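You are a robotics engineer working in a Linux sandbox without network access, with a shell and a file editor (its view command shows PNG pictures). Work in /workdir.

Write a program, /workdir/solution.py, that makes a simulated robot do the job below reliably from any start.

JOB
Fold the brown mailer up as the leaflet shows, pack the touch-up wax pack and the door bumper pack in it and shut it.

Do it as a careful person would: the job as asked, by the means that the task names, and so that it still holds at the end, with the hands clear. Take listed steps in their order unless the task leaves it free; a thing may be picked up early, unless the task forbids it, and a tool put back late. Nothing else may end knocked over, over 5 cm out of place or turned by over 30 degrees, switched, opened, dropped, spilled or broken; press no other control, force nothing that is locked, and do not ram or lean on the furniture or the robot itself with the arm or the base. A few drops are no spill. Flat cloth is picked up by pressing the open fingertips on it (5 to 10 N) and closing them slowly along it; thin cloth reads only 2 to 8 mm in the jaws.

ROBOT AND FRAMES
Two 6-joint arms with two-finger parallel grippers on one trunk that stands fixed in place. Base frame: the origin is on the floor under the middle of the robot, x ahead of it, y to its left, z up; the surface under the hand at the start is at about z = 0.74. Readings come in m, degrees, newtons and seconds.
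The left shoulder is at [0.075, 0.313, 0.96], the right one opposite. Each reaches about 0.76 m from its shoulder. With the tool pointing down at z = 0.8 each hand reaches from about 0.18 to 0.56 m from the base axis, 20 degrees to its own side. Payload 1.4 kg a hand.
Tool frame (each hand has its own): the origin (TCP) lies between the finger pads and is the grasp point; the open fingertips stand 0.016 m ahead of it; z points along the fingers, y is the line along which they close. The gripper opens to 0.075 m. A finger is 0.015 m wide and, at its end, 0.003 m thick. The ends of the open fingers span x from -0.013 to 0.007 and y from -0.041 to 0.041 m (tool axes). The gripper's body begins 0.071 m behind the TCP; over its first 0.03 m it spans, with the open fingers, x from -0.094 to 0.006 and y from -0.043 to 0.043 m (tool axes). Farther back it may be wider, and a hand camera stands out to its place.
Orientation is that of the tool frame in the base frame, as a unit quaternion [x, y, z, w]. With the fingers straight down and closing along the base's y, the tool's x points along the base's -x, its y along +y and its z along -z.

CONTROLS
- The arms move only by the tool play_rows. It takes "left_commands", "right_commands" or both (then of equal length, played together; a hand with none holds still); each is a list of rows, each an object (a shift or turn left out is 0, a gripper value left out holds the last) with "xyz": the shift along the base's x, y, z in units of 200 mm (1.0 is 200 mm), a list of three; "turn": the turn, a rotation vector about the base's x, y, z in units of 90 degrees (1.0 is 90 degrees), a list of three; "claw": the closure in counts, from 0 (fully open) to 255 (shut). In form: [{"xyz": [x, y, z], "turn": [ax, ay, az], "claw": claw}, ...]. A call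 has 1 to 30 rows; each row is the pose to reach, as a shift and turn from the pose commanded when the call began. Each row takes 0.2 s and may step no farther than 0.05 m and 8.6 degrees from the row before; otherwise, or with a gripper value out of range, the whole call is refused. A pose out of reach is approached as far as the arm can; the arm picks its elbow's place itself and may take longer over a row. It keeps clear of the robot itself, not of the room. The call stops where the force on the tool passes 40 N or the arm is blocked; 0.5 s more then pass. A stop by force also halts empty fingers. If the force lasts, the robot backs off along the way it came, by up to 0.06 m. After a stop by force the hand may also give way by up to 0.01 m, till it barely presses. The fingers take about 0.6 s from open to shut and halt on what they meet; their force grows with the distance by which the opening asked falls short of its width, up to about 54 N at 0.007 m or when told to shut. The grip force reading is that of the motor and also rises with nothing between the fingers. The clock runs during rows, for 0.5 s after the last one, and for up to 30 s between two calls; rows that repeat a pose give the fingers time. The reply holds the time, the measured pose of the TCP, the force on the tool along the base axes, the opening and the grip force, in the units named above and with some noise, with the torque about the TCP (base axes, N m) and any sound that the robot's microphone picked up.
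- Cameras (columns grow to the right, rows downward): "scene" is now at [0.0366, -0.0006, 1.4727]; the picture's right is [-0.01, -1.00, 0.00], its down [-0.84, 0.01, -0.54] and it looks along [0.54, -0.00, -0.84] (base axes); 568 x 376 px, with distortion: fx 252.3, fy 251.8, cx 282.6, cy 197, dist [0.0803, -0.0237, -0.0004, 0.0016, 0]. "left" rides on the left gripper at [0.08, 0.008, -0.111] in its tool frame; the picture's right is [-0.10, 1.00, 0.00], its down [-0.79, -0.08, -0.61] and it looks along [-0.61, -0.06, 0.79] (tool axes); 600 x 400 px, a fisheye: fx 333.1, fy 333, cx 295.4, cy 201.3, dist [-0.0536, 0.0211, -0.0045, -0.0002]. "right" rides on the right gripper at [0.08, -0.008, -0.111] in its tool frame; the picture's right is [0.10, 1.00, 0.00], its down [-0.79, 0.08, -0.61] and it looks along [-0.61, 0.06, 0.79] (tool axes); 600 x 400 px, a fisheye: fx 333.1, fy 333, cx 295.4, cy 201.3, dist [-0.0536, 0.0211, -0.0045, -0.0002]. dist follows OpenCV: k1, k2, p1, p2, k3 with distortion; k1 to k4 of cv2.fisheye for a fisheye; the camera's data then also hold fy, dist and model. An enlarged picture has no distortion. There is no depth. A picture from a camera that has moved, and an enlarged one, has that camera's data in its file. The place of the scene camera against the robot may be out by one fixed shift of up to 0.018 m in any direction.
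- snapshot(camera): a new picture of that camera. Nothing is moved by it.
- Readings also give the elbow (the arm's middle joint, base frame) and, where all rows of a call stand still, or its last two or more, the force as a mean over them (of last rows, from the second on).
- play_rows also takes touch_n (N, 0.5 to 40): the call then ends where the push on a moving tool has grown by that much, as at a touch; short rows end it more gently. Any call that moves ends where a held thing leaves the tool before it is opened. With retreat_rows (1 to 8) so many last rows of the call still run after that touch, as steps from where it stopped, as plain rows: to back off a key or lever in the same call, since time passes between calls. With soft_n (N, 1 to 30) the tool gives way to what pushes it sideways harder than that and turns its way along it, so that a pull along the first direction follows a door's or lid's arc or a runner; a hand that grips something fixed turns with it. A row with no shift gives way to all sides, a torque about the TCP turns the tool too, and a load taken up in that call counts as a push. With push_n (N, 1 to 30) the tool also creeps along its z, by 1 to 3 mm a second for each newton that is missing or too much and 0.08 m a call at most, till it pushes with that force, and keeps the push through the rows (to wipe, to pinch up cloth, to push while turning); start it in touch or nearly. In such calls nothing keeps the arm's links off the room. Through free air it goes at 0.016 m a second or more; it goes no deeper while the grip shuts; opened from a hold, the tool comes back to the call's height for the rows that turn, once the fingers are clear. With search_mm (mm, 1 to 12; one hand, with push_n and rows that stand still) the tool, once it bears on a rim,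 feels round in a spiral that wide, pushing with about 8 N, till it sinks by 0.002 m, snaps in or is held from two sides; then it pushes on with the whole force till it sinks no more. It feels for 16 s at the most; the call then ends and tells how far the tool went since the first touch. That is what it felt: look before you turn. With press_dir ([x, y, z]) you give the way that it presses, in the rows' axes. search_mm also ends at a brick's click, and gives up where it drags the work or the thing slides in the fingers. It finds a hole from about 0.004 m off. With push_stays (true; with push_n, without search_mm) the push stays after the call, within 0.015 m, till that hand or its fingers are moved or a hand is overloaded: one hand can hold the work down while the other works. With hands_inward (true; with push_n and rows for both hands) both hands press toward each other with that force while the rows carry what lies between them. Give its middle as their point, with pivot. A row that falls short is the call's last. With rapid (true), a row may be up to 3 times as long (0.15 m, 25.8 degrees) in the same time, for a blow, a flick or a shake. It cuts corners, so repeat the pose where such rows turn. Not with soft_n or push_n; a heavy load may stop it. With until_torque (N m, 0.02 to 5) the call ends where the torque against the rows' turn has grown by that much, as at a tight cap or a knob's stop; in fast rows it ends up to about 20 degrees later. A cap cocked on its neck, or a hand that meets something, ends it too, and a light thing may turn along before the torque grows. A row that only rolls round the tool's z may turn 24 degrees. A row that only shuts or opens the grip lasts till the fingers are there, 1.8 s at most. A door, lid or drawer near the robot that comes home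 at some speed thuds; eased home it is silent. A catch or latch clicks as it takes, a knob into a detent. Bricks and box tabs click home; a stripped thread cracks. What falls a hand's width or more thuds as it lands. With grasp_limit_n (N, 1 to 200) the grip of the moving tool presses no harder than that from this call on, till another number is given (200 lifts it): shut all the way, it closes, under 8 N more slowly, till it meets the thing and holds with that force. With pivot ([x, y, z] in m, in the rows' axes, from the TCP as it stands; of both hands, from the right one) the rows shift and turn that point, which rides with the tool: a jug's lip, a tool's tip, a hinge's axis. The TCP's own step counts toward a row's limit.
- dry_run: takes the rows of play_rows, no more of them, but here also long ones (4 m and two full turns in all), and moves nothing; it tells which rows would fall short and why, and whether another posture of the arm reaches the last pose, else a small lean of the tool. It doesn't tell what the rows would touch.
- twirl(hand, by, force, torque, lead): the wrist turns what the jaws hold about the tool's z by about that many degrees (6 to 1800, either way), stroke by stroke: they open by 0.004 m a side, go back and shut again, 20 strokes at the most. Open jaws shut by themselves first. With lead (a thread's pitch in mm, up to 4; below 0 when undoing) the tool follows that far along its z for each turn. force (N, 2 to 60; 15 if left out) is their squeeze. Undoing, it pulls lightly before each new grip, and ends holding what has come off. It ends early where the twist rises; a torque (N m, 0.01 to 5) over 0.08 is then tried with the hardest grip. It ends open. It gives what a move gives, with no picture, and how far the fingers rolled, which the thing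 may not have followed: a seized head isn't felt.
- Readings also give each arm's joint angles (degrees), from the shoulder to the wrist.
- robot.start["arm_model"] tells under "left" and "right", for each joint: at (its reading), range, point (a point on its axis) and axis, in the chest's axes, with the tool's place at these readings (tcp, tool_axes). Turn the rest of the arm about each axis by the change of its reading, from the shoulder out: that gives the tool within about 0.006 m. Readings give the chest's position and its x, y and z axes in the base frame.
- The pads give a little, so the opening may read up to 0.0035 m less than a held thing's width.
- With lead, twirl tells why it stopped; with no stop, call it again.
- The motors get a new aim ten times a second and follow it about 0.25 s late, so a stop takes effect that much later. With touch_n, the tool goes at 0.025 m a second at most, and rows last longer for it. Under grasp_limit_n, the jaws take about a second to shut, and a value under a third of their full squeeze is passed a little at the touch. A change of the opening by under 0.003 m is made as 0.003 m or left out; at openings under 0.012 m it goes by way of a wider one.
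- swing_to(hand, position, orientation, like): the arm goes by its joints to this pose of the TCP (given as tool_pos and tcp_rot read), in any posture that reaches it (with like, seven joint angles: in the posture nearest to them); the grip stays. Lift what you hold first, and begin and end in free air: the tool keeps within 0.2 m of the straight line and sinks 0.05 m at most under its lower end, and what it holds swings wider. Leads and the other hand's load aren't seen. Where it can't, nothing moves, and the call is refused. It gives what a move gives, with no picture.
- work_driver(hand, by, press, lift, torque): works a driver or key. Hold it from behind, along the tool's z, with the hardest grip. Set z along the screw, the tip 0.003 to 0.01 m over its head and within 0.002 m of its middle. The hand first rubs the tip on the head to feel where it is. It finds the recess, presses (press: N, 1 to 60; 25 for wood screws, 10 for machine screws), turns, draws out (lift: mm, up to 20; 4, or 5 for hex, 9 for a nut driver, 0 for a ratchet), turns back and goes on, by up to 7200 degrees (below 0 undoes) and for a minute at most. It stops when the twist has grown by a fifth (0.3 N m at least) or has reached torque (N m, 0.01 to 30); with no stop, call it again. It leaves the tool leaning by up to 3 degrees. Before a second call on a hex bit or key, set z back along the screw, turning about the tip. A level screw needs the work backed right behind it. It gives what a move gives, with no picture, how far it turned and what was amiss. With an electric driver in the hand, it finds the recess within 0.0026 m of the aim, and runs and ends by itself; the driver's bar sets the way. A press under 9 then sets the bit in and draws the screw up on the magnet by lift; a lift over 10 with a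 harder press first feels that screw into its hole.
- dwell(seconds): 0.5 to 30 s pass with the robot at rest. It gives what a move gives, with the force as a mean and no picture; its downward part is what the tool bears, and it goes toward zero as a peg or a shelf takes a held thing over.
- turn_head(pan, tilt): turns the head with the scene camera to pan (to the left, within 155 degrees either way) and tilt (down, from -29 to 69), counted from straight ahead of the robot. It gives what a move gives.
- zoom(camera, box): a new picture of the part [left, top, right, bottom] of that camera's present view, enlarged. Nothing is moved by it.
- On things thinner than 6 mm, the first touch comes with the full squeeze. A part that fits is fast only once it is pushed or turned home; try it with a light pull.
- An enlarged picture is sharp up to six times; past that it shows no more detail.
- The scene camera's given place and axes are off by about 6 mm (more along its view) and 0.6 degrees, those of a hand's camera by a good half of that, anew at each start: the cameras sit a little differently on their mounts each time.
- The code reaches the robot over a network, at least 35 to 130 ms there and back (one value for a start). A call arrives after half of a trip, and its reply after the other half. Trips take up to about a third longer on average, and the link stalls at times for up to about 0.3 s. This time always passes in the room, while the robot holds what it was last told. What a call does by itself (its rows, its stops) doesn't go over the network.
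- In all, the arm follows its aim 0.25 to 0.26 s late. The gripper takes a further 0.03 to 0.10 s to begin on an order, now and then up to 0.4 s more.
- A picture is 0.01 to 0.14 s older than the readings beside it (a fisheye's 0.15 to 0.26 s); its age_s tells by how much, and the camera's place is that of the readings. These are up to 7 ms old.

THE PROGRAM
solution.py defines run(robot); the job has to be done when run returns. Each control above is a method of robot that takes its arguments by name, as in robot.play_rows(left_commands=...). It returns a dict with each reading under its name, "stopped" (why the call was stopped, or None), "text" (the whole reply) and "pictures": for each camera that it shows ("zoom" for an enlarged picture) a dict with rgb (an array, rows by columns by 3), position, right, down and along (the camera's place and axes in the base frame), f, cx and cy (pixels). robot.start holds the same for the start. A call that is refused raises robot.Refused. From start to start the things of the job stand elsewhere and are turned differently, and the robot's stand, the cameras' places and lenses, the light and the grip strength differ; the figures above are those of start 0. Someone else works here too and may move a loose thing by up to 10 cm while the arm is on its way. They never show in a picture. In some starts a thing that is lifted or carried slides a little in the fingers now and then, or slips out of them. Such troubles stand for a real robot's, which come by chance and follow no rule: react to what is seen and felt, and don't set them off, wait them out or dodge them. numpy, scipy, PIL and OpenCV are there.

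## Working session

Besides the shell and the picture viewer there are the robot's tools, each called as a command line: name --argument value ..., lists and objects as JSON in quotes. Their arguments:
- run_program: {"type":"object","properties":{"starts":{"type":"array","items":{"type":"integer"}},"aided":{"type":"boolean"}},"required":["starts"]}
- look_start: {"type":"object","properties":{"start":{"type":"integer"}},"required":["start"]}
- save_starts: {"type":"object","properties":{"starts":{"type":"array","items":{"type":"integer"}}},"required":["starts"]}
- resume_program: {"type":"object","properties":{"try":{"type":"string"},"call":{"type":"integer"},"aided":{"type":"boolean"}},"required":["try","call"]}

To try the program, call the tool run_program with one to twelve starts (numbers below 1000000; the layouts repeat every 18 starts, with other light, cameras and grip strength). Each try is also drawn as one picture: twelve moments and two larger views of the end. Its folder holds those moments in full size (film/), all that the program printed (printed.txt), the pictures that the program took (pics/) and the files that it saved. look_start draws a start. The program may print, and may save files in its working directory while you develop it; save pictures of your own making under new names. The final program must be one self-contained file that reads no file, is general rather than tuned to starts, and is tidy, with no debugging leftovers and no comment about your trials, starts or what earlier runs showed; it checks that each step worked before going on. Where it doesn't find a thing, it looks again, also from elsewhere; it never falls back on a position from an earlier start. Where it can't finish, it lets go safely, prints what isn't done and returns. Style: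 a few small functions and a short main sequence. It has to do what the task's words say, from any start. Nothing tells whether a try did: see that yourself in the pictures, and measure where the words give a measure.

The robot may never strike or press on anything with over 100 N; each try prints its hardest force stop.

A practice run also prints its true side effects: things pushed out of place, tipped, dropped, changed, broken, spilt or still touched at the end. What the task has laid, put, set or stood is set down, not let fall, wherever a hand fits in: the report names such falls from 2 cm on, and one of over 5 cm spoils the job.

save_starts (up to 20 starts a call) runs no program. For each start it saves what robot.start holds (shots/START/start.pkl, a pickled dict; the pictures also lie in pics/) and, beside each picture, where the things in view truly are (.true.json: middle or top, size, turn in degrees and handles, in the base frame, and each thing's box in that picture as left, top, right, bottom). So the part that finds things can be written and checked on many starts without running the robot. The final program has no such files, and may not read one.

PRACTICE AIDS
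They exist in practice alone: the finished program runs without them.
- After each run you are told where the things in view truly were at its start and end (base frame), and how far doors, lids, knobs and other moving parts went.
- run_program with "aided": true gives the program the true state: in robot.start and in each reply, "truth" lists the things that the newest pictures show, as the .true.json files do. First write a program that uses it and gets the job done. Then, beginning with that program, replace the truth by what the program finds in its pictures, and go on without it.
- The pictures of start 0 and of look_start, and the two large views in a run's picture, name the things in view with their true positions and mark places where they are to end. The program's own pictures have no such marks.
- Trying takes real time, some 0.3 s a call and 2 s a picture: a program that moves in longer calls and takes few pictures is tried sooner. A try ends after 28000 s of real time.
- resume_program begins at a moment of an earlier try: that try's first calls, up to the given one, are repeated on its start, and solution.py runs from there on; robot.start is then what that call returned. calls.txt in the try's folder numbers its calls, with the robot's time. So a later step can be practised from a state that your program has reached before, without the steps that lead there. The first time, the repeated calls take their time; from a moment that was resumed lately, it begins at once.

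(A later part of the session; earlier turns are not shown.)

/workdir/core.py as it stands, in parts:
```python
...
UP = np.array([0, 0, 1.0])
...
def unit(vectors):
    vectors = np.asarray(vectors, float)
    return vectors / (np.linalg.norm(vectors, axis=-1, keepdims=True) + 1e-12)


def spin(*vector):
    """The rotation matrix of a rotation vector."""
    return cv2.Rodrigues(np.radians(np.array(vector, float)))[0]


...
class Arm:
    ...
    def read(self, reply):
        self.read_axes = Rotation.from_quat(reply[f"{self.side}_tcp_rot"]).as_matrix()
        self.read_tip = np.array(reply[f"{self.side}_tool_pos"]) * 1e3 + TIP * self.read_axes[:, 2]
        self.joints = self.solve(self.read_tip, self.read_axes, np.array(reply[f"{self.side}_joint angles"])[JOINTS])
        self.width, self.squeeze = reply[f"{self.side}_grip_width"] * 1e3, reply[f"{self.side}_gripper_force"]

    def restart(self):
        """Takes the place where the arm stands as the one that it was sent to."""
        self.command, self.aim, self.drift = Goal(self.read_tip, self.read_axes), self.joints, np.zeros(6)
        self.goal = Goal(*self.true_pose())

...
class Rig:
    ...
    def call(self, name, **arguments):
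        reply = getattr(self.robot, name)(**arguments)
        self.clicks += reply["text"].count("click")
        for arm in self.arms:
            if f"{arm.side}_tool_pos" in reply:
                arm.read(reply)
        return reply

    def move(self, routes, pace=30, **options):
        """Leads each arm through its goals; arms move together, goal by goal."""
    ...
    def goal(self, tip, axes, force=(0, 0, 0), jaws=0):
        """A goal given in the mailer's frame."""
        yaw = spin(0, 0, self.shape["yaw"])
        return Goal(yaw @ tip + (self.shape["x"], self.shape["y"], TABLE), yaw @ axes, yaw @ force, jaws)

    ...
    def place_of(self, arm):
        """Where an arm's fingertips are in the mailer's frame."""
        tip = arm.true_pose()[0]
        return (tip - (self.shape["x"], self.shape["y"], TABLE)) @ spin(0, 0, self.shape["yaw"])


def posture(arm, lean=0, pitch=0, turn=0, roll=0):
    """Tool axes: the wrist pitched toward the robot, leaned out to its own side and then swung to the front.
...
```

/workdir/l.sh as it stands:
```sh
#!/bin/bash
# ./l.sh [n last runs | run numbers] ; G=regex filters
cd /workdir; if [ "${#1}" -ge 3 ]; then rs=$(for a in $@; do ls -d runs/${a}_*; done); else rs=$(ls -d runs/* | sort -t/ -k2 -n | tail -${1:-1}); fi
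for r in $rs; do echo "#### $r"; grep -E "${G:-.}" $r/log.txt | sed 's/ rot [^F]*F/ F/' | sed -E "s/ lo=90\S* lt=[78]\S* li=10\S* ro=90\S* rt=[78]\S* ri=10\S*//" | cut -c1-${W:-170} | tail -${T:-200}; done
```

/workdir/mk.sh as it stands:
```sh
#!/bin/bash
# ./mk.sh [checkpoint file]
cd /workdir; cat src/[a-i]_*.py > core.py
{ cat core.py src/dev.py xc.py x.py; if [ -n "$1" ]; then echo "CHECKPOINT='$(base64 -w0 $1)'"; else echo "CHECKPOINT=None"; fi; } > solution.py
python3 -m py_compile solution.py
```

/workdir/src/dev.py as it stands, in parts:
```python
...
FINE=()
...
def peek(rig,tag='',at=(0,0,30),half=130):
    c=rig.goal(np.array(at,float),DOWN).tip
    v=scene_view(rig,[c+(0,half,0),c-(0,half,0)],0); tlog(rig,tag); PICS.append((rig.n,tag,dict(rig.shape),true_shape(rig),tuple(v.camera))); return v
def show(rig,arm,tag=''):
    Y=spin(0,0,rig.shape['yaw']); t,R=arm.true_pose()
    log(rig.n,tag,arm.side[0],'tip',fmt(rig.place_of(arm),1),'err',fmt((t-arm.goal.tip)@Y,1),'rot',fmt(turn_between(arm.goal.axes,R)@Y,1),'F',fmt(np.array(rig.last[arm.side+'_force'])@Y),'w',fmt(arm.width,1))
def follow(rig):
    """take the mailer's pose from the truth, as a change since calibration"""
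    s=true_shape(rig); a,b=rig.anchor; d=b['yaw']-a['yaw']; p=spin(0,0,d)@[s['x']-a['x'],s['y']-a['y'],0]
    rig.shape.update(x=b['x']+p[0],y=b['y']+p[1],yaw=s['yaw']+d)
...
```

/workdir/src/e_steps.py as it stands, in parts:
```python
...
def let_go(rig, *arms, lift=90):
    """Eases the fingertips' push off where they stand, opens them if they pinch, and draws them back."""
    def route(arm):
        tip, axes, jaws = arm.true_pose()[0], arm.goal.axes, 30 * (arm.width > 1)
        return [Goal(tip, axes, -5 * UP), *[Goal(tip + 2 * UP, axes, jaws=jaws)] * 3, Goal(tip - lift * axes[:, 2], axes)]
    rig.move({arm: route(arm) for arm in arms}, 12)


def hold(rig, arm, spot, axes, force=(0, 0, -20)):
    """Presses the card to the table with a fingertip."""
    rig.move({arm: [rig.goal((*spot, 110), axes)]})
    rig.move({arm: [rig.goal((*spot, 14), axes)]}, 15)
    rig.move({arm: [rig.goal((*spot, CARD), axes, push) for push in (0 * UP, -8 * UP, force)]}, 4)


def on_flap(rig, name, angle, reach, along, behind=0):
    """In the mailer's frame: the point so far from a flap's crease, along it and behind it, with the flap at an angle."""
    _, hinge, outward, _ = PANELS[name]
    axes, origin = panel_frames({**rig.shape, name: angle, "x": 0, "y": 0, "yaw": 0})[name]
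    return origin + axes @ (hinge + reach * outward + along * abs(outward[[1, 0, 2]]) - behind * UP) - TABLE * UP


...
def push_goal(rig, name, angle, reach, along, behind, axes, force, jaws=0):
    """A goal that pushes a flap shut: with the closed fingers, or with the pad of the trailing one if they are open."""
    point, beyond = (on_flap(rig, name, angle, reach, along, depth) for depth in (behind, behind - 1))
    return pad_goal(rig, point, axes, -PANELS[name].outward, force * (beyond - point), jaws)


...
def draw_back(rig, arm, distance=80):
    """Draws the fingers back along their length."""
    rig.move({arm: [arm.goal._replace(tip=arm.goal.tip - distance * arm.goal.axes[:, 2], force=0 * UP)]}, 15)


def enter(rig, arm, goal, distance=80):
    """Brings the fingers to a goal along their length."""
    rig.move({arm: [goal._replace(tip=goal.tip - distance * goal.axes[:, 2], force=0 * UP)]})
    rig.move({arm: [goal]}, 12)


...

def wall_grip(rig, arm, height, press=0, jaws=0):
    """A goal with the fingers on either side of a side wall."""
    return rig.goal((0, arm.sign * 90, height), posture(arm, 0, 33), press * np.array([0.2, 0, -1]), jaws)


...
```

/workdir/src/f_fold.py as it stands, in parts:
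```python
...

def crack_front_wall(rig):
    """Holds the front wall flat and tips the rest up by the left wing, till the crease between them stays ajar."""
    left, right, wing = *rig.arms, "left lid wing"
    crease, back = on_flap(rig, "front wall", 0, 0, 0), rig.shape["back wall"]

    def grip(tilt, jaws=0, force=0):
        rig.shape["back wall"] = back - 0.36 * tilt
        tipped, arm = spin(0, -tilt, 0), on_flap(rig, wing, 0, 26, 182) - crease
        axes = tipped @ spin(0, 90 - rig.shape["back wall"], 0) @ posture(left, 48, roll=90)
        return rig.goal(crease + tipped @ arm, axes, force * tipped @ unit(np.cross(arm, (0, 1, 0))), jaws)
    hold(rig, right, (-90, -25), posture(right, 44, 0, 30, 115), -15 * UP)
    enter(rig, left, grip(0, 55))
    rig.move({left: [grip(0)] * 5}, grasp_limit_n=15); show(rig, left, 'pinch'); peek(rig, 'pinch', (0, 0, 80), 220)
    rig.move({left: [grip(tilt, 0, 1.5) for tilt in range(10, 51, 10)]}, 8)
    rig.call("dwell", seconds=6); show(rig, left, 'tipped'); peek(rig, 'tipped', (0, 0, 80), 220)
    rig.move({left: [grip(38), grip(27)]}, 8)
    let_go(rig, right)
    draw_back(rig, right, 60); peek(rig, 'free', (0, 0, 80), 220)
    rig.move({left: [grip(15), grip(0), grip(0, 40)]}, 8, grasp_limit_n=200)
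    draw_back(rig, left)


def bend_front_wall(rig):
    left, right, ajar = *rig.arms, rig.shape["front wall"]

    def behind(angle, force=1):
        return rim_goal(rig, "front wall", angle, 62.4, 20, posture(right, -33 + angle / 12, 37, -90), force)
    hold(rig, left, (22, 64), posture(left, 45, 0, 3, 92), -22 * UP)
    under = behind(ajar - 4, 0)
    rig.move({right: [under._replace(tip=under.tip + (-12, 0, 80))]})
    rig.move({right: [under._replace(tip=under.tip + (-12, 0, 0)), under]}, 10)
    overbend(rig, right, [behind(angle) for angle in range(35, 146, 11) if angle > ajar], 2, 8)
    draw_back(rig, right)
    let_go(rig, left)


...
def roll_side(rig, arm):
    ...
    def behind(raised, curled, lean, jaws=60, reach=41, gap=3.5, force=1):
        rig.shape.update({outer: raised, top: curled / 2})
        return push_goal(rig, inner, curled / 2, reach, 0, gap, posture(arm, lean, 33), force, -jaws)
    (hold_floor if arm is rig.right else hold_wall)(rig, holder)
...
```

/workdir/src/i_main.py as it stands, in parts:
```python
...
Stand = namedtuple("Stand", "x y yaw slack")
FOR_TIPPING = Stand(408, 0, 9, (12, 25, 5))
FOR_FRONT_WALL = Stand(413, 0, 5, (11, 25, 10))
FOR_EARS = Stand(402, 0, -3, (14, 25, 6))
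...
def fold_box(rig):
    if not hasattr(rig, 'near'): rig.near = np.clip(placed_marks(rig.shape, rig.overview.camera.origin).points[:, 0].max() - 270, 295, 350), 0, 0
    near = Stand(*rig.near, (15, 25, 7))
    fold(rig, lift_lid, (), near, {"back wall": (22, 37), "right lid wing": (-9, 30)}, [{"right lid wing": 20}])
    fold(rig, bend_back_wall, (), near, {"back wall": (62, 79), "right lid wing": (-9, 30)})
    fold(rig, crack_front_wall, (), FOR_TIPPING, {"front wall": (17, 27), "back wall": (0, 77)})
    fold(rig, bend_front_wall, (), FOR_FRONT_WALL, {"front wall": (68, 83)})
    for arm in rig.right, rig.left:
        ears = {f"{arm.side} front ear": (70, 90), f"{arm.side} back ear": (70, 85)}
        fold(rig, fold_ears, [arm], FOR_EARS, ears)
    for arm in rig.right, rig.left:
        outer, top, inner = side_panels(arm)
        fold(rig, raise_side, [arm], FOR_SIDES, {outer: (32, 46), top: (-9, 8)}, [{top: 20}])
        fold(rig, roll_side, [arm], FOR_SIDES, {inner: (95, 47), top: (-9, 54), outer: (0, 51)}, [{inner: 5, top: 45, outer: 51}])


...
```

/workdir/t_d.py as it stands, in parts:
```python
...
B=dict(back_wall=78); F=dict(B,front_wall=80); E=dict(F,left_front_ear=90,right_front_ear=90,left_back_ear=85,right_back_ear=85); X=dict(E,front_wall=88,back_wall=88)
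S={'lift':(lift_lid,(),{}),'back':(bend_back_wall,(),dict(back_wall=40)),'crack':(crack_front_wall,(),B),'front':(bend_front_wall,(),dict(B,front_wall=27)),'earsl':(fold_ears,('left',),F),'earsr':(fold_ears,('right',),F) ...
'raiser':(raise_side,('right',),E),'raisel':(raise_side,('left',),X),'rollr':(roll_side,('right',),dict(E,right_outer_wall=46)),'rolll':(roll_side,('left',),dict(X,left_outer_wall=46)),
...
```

```bash
cd /workdir && python3 - <<'E'
def sub(f,a,b):
    s=open(f).read(); assert a in s,(f,a); open(f,'w').write(s.replace(a,b,1))
f='src/f_fold.py'
s=open(f).read()
a=s.index('def crack_front_wall'); b=s.index('def bend_front_wall')
s=s[:a]+'''def crack_front_wall(rig):
    """Holds the front wall flat and tips the rest up by the right wing, till the crease between them stays ajar."""
    left, right, wing = *rig.arms, "right lid wing"
    crease, back, ajar = on_flap(rig, "front wall", 0, 0, 0), rig.shape["back wall"], min(rig.shape[wing], 35)

    def grip(tilt, jaws=0, force=0, bent=-3):
        rig.shape["back wall"] = back - 0.36 * tilt
        tipped, arm = spin(0, -tilt, 0), on_flap(rig, wing, bent, 26, 182) - crease
        axes = tipped @ spin(0, 90 - rig.shape["back wall"], 0) @ posture(right, 48, 0, 0.6 * bent, 90)
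        return rig.goal(crease + tipped @ arm, axes, force * tipped @ unit(np.cross(arm, (0, 1, 0))), jaws)
    hold(rig, left, (-90, 25), posture(left, 44, 0, 30, 115), -15 * UP)
    enter(rig, right, grip(0, 60, 0, ajar))
    rig.move({right: [grip(0)] * 5}, 8, grasp_limit_n=15); show(rig, right, 'pinch'); peek(rig, 'pinch', (0, 0, 80), 220)
    rig.move({right: [grip(tilt, 0, 1.5) for tilt in range(10, 51, 10)]}, 8)
    rig.call("dwell", seconds=6); show(rig, right, 'tipped'); peek(rig, 'tipped', (0, 0, 80), 220)
    rig.move({right: [grip(38), grip(27)]}, 8)
    let_go(rig, left)
    draw_back(rig, left, 60); peek(rig, 'free', (0, 0, 80), 220)
    rig.move({right: [grip(15), grip(0), grip(0, 40)]}, 8, grasp_limit_n=200)
    draw_back(rig, right)


'''+s[b:]
open(f,'w').write(s)
sub('src/e_steps.py','''def wall_grip(rig, arm, height, press=0, jaws=0):''','''def wall_grip(rig, arm, height, press=0, jaws=0, pitch=38):''')
sub('src/e_steps.py','rig.goal((0, arm.sign * 90, height), posture(arm, 0, 33)','rig.goal((-3, arm.sign * 90, height), posture(arm, 0, pitch)')
sub(f,'push_goal(rig, inner, curled / 2, reach, 0, gap, posture(arm, lean, 33), force, -jaws)','push_goal(rig, inner, curled / 2, reach, -3, gap, posture(arm, lean, 38), force, -jaws)')
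sub('src/i_main.py','FOR_TIPPING = Stand(408, 0, 9, (12, 25, 5))','FOR_TIPPING = Stand(410, 0, -9, (12, 25, 5))')
sub('src/i_main.py','FOR_FRONT_WALL = Stand(413, 0, 5, (11, 25, 10))','FOR_FRONT_WALL = Stand(413, 0, -4, (11, 25, 9))')
sub('src/i_main.py','{"front wall": (17, 27), "back wall": (0, 77)}','{"front wall": (17, 25), "back wall": (0, 75), "right lid wing": (-9, 13)}')
E
sed -i "s/'crack':(crack_front_wall,(),B)/'crack':(crack_front_wall,(),dict(B,right_lid_wing=32))/" t_d.py
cat > x.py <<'E'
STOP='raise_side'; PEEK=True; FINE=('F','B','rt','ri','ro')
def experiment(rig):
    for a in rig.arms: a.read(rig.robot.start); a.restart()
    peek(rig); follow(rig); rig.shape.update({'front wall':90,'back wall':90}); arm=rig.right; rig.clicks=0
    for N,P in (20,14),(20,20):
        enter(rig,arm,wall_grip(rig,arm,42,jaws=30,pitch=46),60)
        rig.move({arm:[wall_grip(rig,arm,42,pitch=46)]*6},grasp_limit_n=N); show(rig,arm,'closed g%.0f'%arm.squeeze); peek(rig)
        rig.move({arm:[wall_grip(rig,arm,42,P,pitch=46)]},4); show(rig,arm,'pressed g%.0f'%arm.squeeze); peek(rig)
        for k in range(4):
            rig.move({arm:[wall_grip(rig,arm,rig.place_of(arm)[2]+1,P,pitch=(34,46)[k%2])]},6); show(rig,arm,'twist g%.0f'%arm.squeeze); peek(rig)
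            if rig.clicks: break
        let_go(rig,arm,lift=20); peek(rig)
        if rig.clicks: break
E
./mk.sh runs/083_start9/ck_266_roll_side_r.pkl; tail -3 runs/084_start9/calls.txt | cut -c1-150; python3 t_d.py "[392,404,416,428]" "[-14,-9,-4,0,5]" crack front rollr rolll raisel
```

```text
316 690.4 s zoom
317 693.3 s zoom
318 709.6 s zoom
crack yaws [-14, -9, -4, 0, 5] 392: . . . rj4-8 rmi-52 | 404: . . rj4-2 rj4-13 rj4-99 | 416: . . rj4-5 rj4-20 rj4-99 | 428: . . rj4-9 rj4-99 rj4-99
front yaws [-14, -9, -4, 0, 5] 392: . . . . . | 404: . . . . . | 416: . . . . . | 428: . . . . .
rollr yaws [-14, -9, -4, 0, 5] 392: rst-33 rst-14 . . lj6-6 | 404: rst-21 rst-2 . . lj6-6 | 416: rst-9 . . . lj6-5 | 428: . . . . lj6-5
rolll yaws [-14, -9, -4, 0, 5] 392: . . . . . | 404: . . . . . | 416: . . . . . | 428: . . . . .
raisel yaws [-14, -9, -4, 0, 5] 392: . . . . . | 404: . . . . . | 416: . . . . . | 428: . . . . .
```

resume_program --try "084_start9" --call 318 --aided true

```text
start 9: the program ran to its end; ended at 741 s after 31 calls; force stops 0; side effects: none; picture: runs/086_start9/film.png
truly, at the start (base frame, m): brown mailer middle [0.27, 0.034, 0.741], turned -112.0 degrees; touch-up wax pack middle [0.375, 0.379, 0.749], turned -15.0 degrees; brown mailer inside top [0.274, 0.033, 0.743], turned -112.0 degrees; door bumper pack middle [0.352, -0.286, 0.749], turned 44.0 degrees; brown mailer right back ear middle [0.307, -0.105, 0.741], turned to 0.0 degrees (shut 90.0, open 0.0); brown mailer back wall middle [0.352, 0.001, 0.741], turned to -0.0 degrees (shut 90.0, open 0.0); brown mailer right lid wing middle [0.392, -0.13, 0.741], turned to 0.0 degrees (shut 90.0, open 0.0); brown mailer right outer wall middle [0.223, -0.082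, 0.741], turned to -0.0 degrees (shut 90.0, open 0.0); brown mailer right wall top middle [0.21, -0.114, 0.741], turned to 0.0 degrees (shut 90.0, open 0.0); brown mailer lid middle [0.432, -0.032, 0.741], turned to -0.0 degrees (shut 90.0, open 0.0); brown mailer left outer wall middle [0.318, 0.15, 0.741], turned to -0.0 degrees (shut 90.0, open 0.0); brown mailer right inner wall middle [0.197, -0.146, 0.741], turned to 0.0 degrees (shut 90.0, open 0.0); brown mailer left wall top middle [0.331, 0.182, 0.741], turned to 0.0 degrees (shut 90.0, open 0.0); brown mailer left front ear middle [0.234, 0.173, 0.741], turned to -0.0 degrees (shut 90.0, open 0.0); brown mailer left inner wall middle [0.344, 0.214, 0.741], turned to 0.0 degrees (shut 90.0, open 0.0); brown mailer left back ear middle [0.394, 0.108, 0.741], turned to 0.0 degrees (shut 90.0, open 0.0)
truly, at the end (base frame, m): brown mailer middle [0.416, -0.02, 0.741], turned -87.0 degrees; touch-up wax pack middle [0.375, 0.379, 0.749], turned -15.0 degrees; brown mailer inside top [0.42, -0.02, 0.743], turned -87.0 degrees; door bumper pack middle [0.401, -0.386, 0.749], turned 44.0 degrees; brown mailer right wall top middle [0.421, -0.11, 0.805], turned to 80.1 degrees (shut 90.0, open 0.0); brown mailer right front ear middle [0.388, -0.112, 0.773], turned to 89.5 degrees (shut 90.0, open 0.0); brown mailer right inner wall middle [0.421, -0.107, 0.775], turned to 99.1 degrees (shut 90.0, open 0.0); brown mailer right outer wall middle [0.421, -0.114, 0.773], turned to 89.6 degrees (shut 90.0, open 0.0); brown mailer right back ear middle [0.454, -0.108, 0.773], turned to 89.5 degrees (shut 90.0, open 0.0); brown mailer right lid wing middle [0.47, -0.117, 0.861], turned to 39.7 degrees (shut 90.0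, open 0.0); brown mailer front wall middle [0.358, -0.024, 0.773], turned to 87.5 degrees (shut 90.0, open 0.0); brown mailer back wall middle [0.474, -0.017, 0.773], turned to 87.4 degrees (shut 90.0, open 0.0); brown mailer lid middle [0.478, -0.017, 0.859], turned to -1.0 degrees (shut 90.0, open 0.0); brown mailer left front ear middle [0.376, 0.075, 0.773], turned to 71.0 degrees (shut 90.0, open 0.0); brown mailer tuck flap middle [0.484, -0.016, 0.942], turned to -1.1 degrees (shut 90.0, open 0.0); brown mailer left back ear middle [0.444, 0.079, 0.773], turned to 71.6 degrees (shut 90.0, open 0.0)
truly, parts that move: brown mailer right back ear turns from 90 (shut) to 0 (open) degrees: 0 at the start, 0 to 115.7 on the way, 89.5 at the end; brown mailer back wall turns from 90 (shut) to 0 (open) degrees: -0 at the start, -0 to 91.4 on the way, 87.4 at the end; brown mailer right lid wing turns from 90 (shut) to 0 (open) degrees: 0 at the start, 0 to 91 on the way, 39.7 at the end; brown mailer right outer wall turns from 90 (shut) to 0 (open) degrees: -0 at the start, -0 to 96.5 on the way, 89.6 at the end; brown mailer right wall top turns from 90 (shut) to 0 (open) degrees: 0 at the start, 0 to 99 on the way, 80.1 at the end; brown mailer lid turns from 90 (shut) to 0 (open) degrees: -0 at the start, -1.3 to 4.5 on the way, -1 at the end; brown mailer left outer wall turns from 90 (shut) to 0 (open) degrees: -0 at the start, -0 to 1.1 on the way, 0.6 at the end; brown mailer right inner wall turns from 90 (shut) to 0 (open) degrees: 0 at the start, 0 to 111.6 on the way, 99.1 at the end
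```

```bash
cd /workdir && T=40 W=150 ./l.sh | sed 's/lfe.*ro=/ro=/'
```

```text
#### runs/086_start9
267  TRUE 417 -18 0  F=91.1 B=91.1 ro=89.8 rt=69.5 ri=108.6 rw=40
270 closed g32 r tip -0.7 -89.7 42.6 err 2.3 0.3 0.6 F -1 -1 0 w 9.0
271  TRUE 417 -16 0  F=91.0 B=91.3 ro=90.0 rt=68.9 ri=111.1 rw=40 T=-1
272 pressed g30 r tip -1.0 -91.3 40.7 err 2.0 -1.3 -1.3 F -4 -1 13 w 8.7
273  TRUE 417 -16 0  F=91.0 B=91.3 ro=90.1 rt=68.4 ri=111.6 rw=40 T=-1
274 twist g30 r tip 2.7 -90.3 40.4 err 5.7 -0.3 -1.3 F -6 0 11 w 8.7
275  TRUE 423 -16 0 tilt 1 z 743.0 F=90.9 B=91.3 ro=90.1 rt=68.5 ri=111.5 L=-1 rw=33 T=-1
276 twist g31 r tip 2.2 -90.4 41.2 err 5.2 -0.4 -0.2 F 5 1 8 w 8.7
277  TRUE 424 -16 -1 tilt 1 z 743.0 F=90.9 B=91.3 ro=90.0 rt=68.5 ri=111.5 L=-1 rw=40 T=-1
278 twist g30 r tip 1.6 -91.3 39.8 err 4.6 -1.3 -2.4 F -5 -0 10 w 8.7
279  TRUE 422 -17 0 tilt 1 z 743.0 F=90.9 B=90.8 ro=90.3 rt=68.4 ri=111.6 L=-1 rw=36 T=-1
280 twist g30 r tip 1.1 -90.7 39.8 err 4.1 -0.7 -1.0 F 3 0 10 w 8.7
281  TRUE 422 -17 -1  F=90.8 B=90.1 ro=90.0 rt=68.6 ri=111.4 L=-1 rw=40 T=-1
283  TRUE 407 -30 -3 tilt 3 z 748.0 F=83.9 B=83.9 ro=87.7 rt=69.4 ri=80.5 L=-1 rw=40 T=-1
286 closed g13 r tip 0.5 -88.1 44.0 err 3.5 1.9 2.0 F -2 -0 -1 w 11.2
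287  TRUE 413 -16 2  F=83.3 B=82.5 ro=90.4 rt=68.6 ri=107.5 L=-1 rw=40 T=-1
288 pressed g35 r tip -2.4 -91.3 40.8 err 0.6 -1.3 -1.2 F -5 -0 20 w 8.7
289  TRUE 414 -15 1  F=83.2 B=82.5 ro=90.3 rt=69.3 ri=110.7 L=-1 rw=40 T=-1
290 twist g21 r tip -3.3 -89.9 38.5 err -0.3 0.1 -3.3 F -8 -0 18 w 9.2
291  TRUE 415 -15 1  F=83.2 B=82.6 ro=90.3 rt=75.2 ri=105.0 L=-1 rw=40 T=-1
292 twist g22 r tip -2.1 -91.2 38.0 err 0.9 -1.2 -1.5 F -1 -0 19 w 9.0
293  TRUE 415 -15 1  F=83.2 B=82.9 ro=89.9 rt=76.2 ri=104.0 L=-1 rw=40 T=-1
294 play_rows None ['heard: click, click']
294 twist g22 r tip -2.9 -89.9 35.6 err 0.1 0.1 -3.4 F -8 -0 18 w 9.2
295  TRUE 415 -15 1  F=86.6 B=86.2 ro=90.3 rt=80.1 ri=100.3 L=-1 rw=40 T=-1
297  TRUE 416 -20 3  F=87.5 B=87.4 ro=89.6 rt=80.1 ri=99.1 L=-1 rw=40 T=-1
```

```bash
cd /workdir && ls && wc -l src/*.py
```

```text
__pycache__
chk.py
core.py
d1.py
d2.py
d3.py
d4.py
e.py
fake.py
fitj.py
forces.py
l.sh
lib.py
log.txt
mk.sh
old
ov.py
pics
runs
shots
solution.py
src
start0
sv.py
t.py
t1.py
t10.py
t2.py
t3.py
t4.py
t5.py
t6.py
t7.py
t8.py
t9.py
t_a.py
t_b.py
t_c.py
t_cal.py
t_cal2.py
t_cal3.py
t_cal4.py
t_d.py
t_m.py
t_p.py
t_q.py
t_r.py
t_s.py
tmp
tools.py
v.py
vis.py
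x.py
xc.py
  159 src/a_model.py
  153 src/b_sight.py
  188 src/c_arm.py
  255 src/d_calib.py
   66 src/dev.py
  164 src/e_steps.py
  175 src/f_fold.py
  157 src/g_pack.py
   86 src/h_shut.py
  132 src/i_main.py
 1535 total
```

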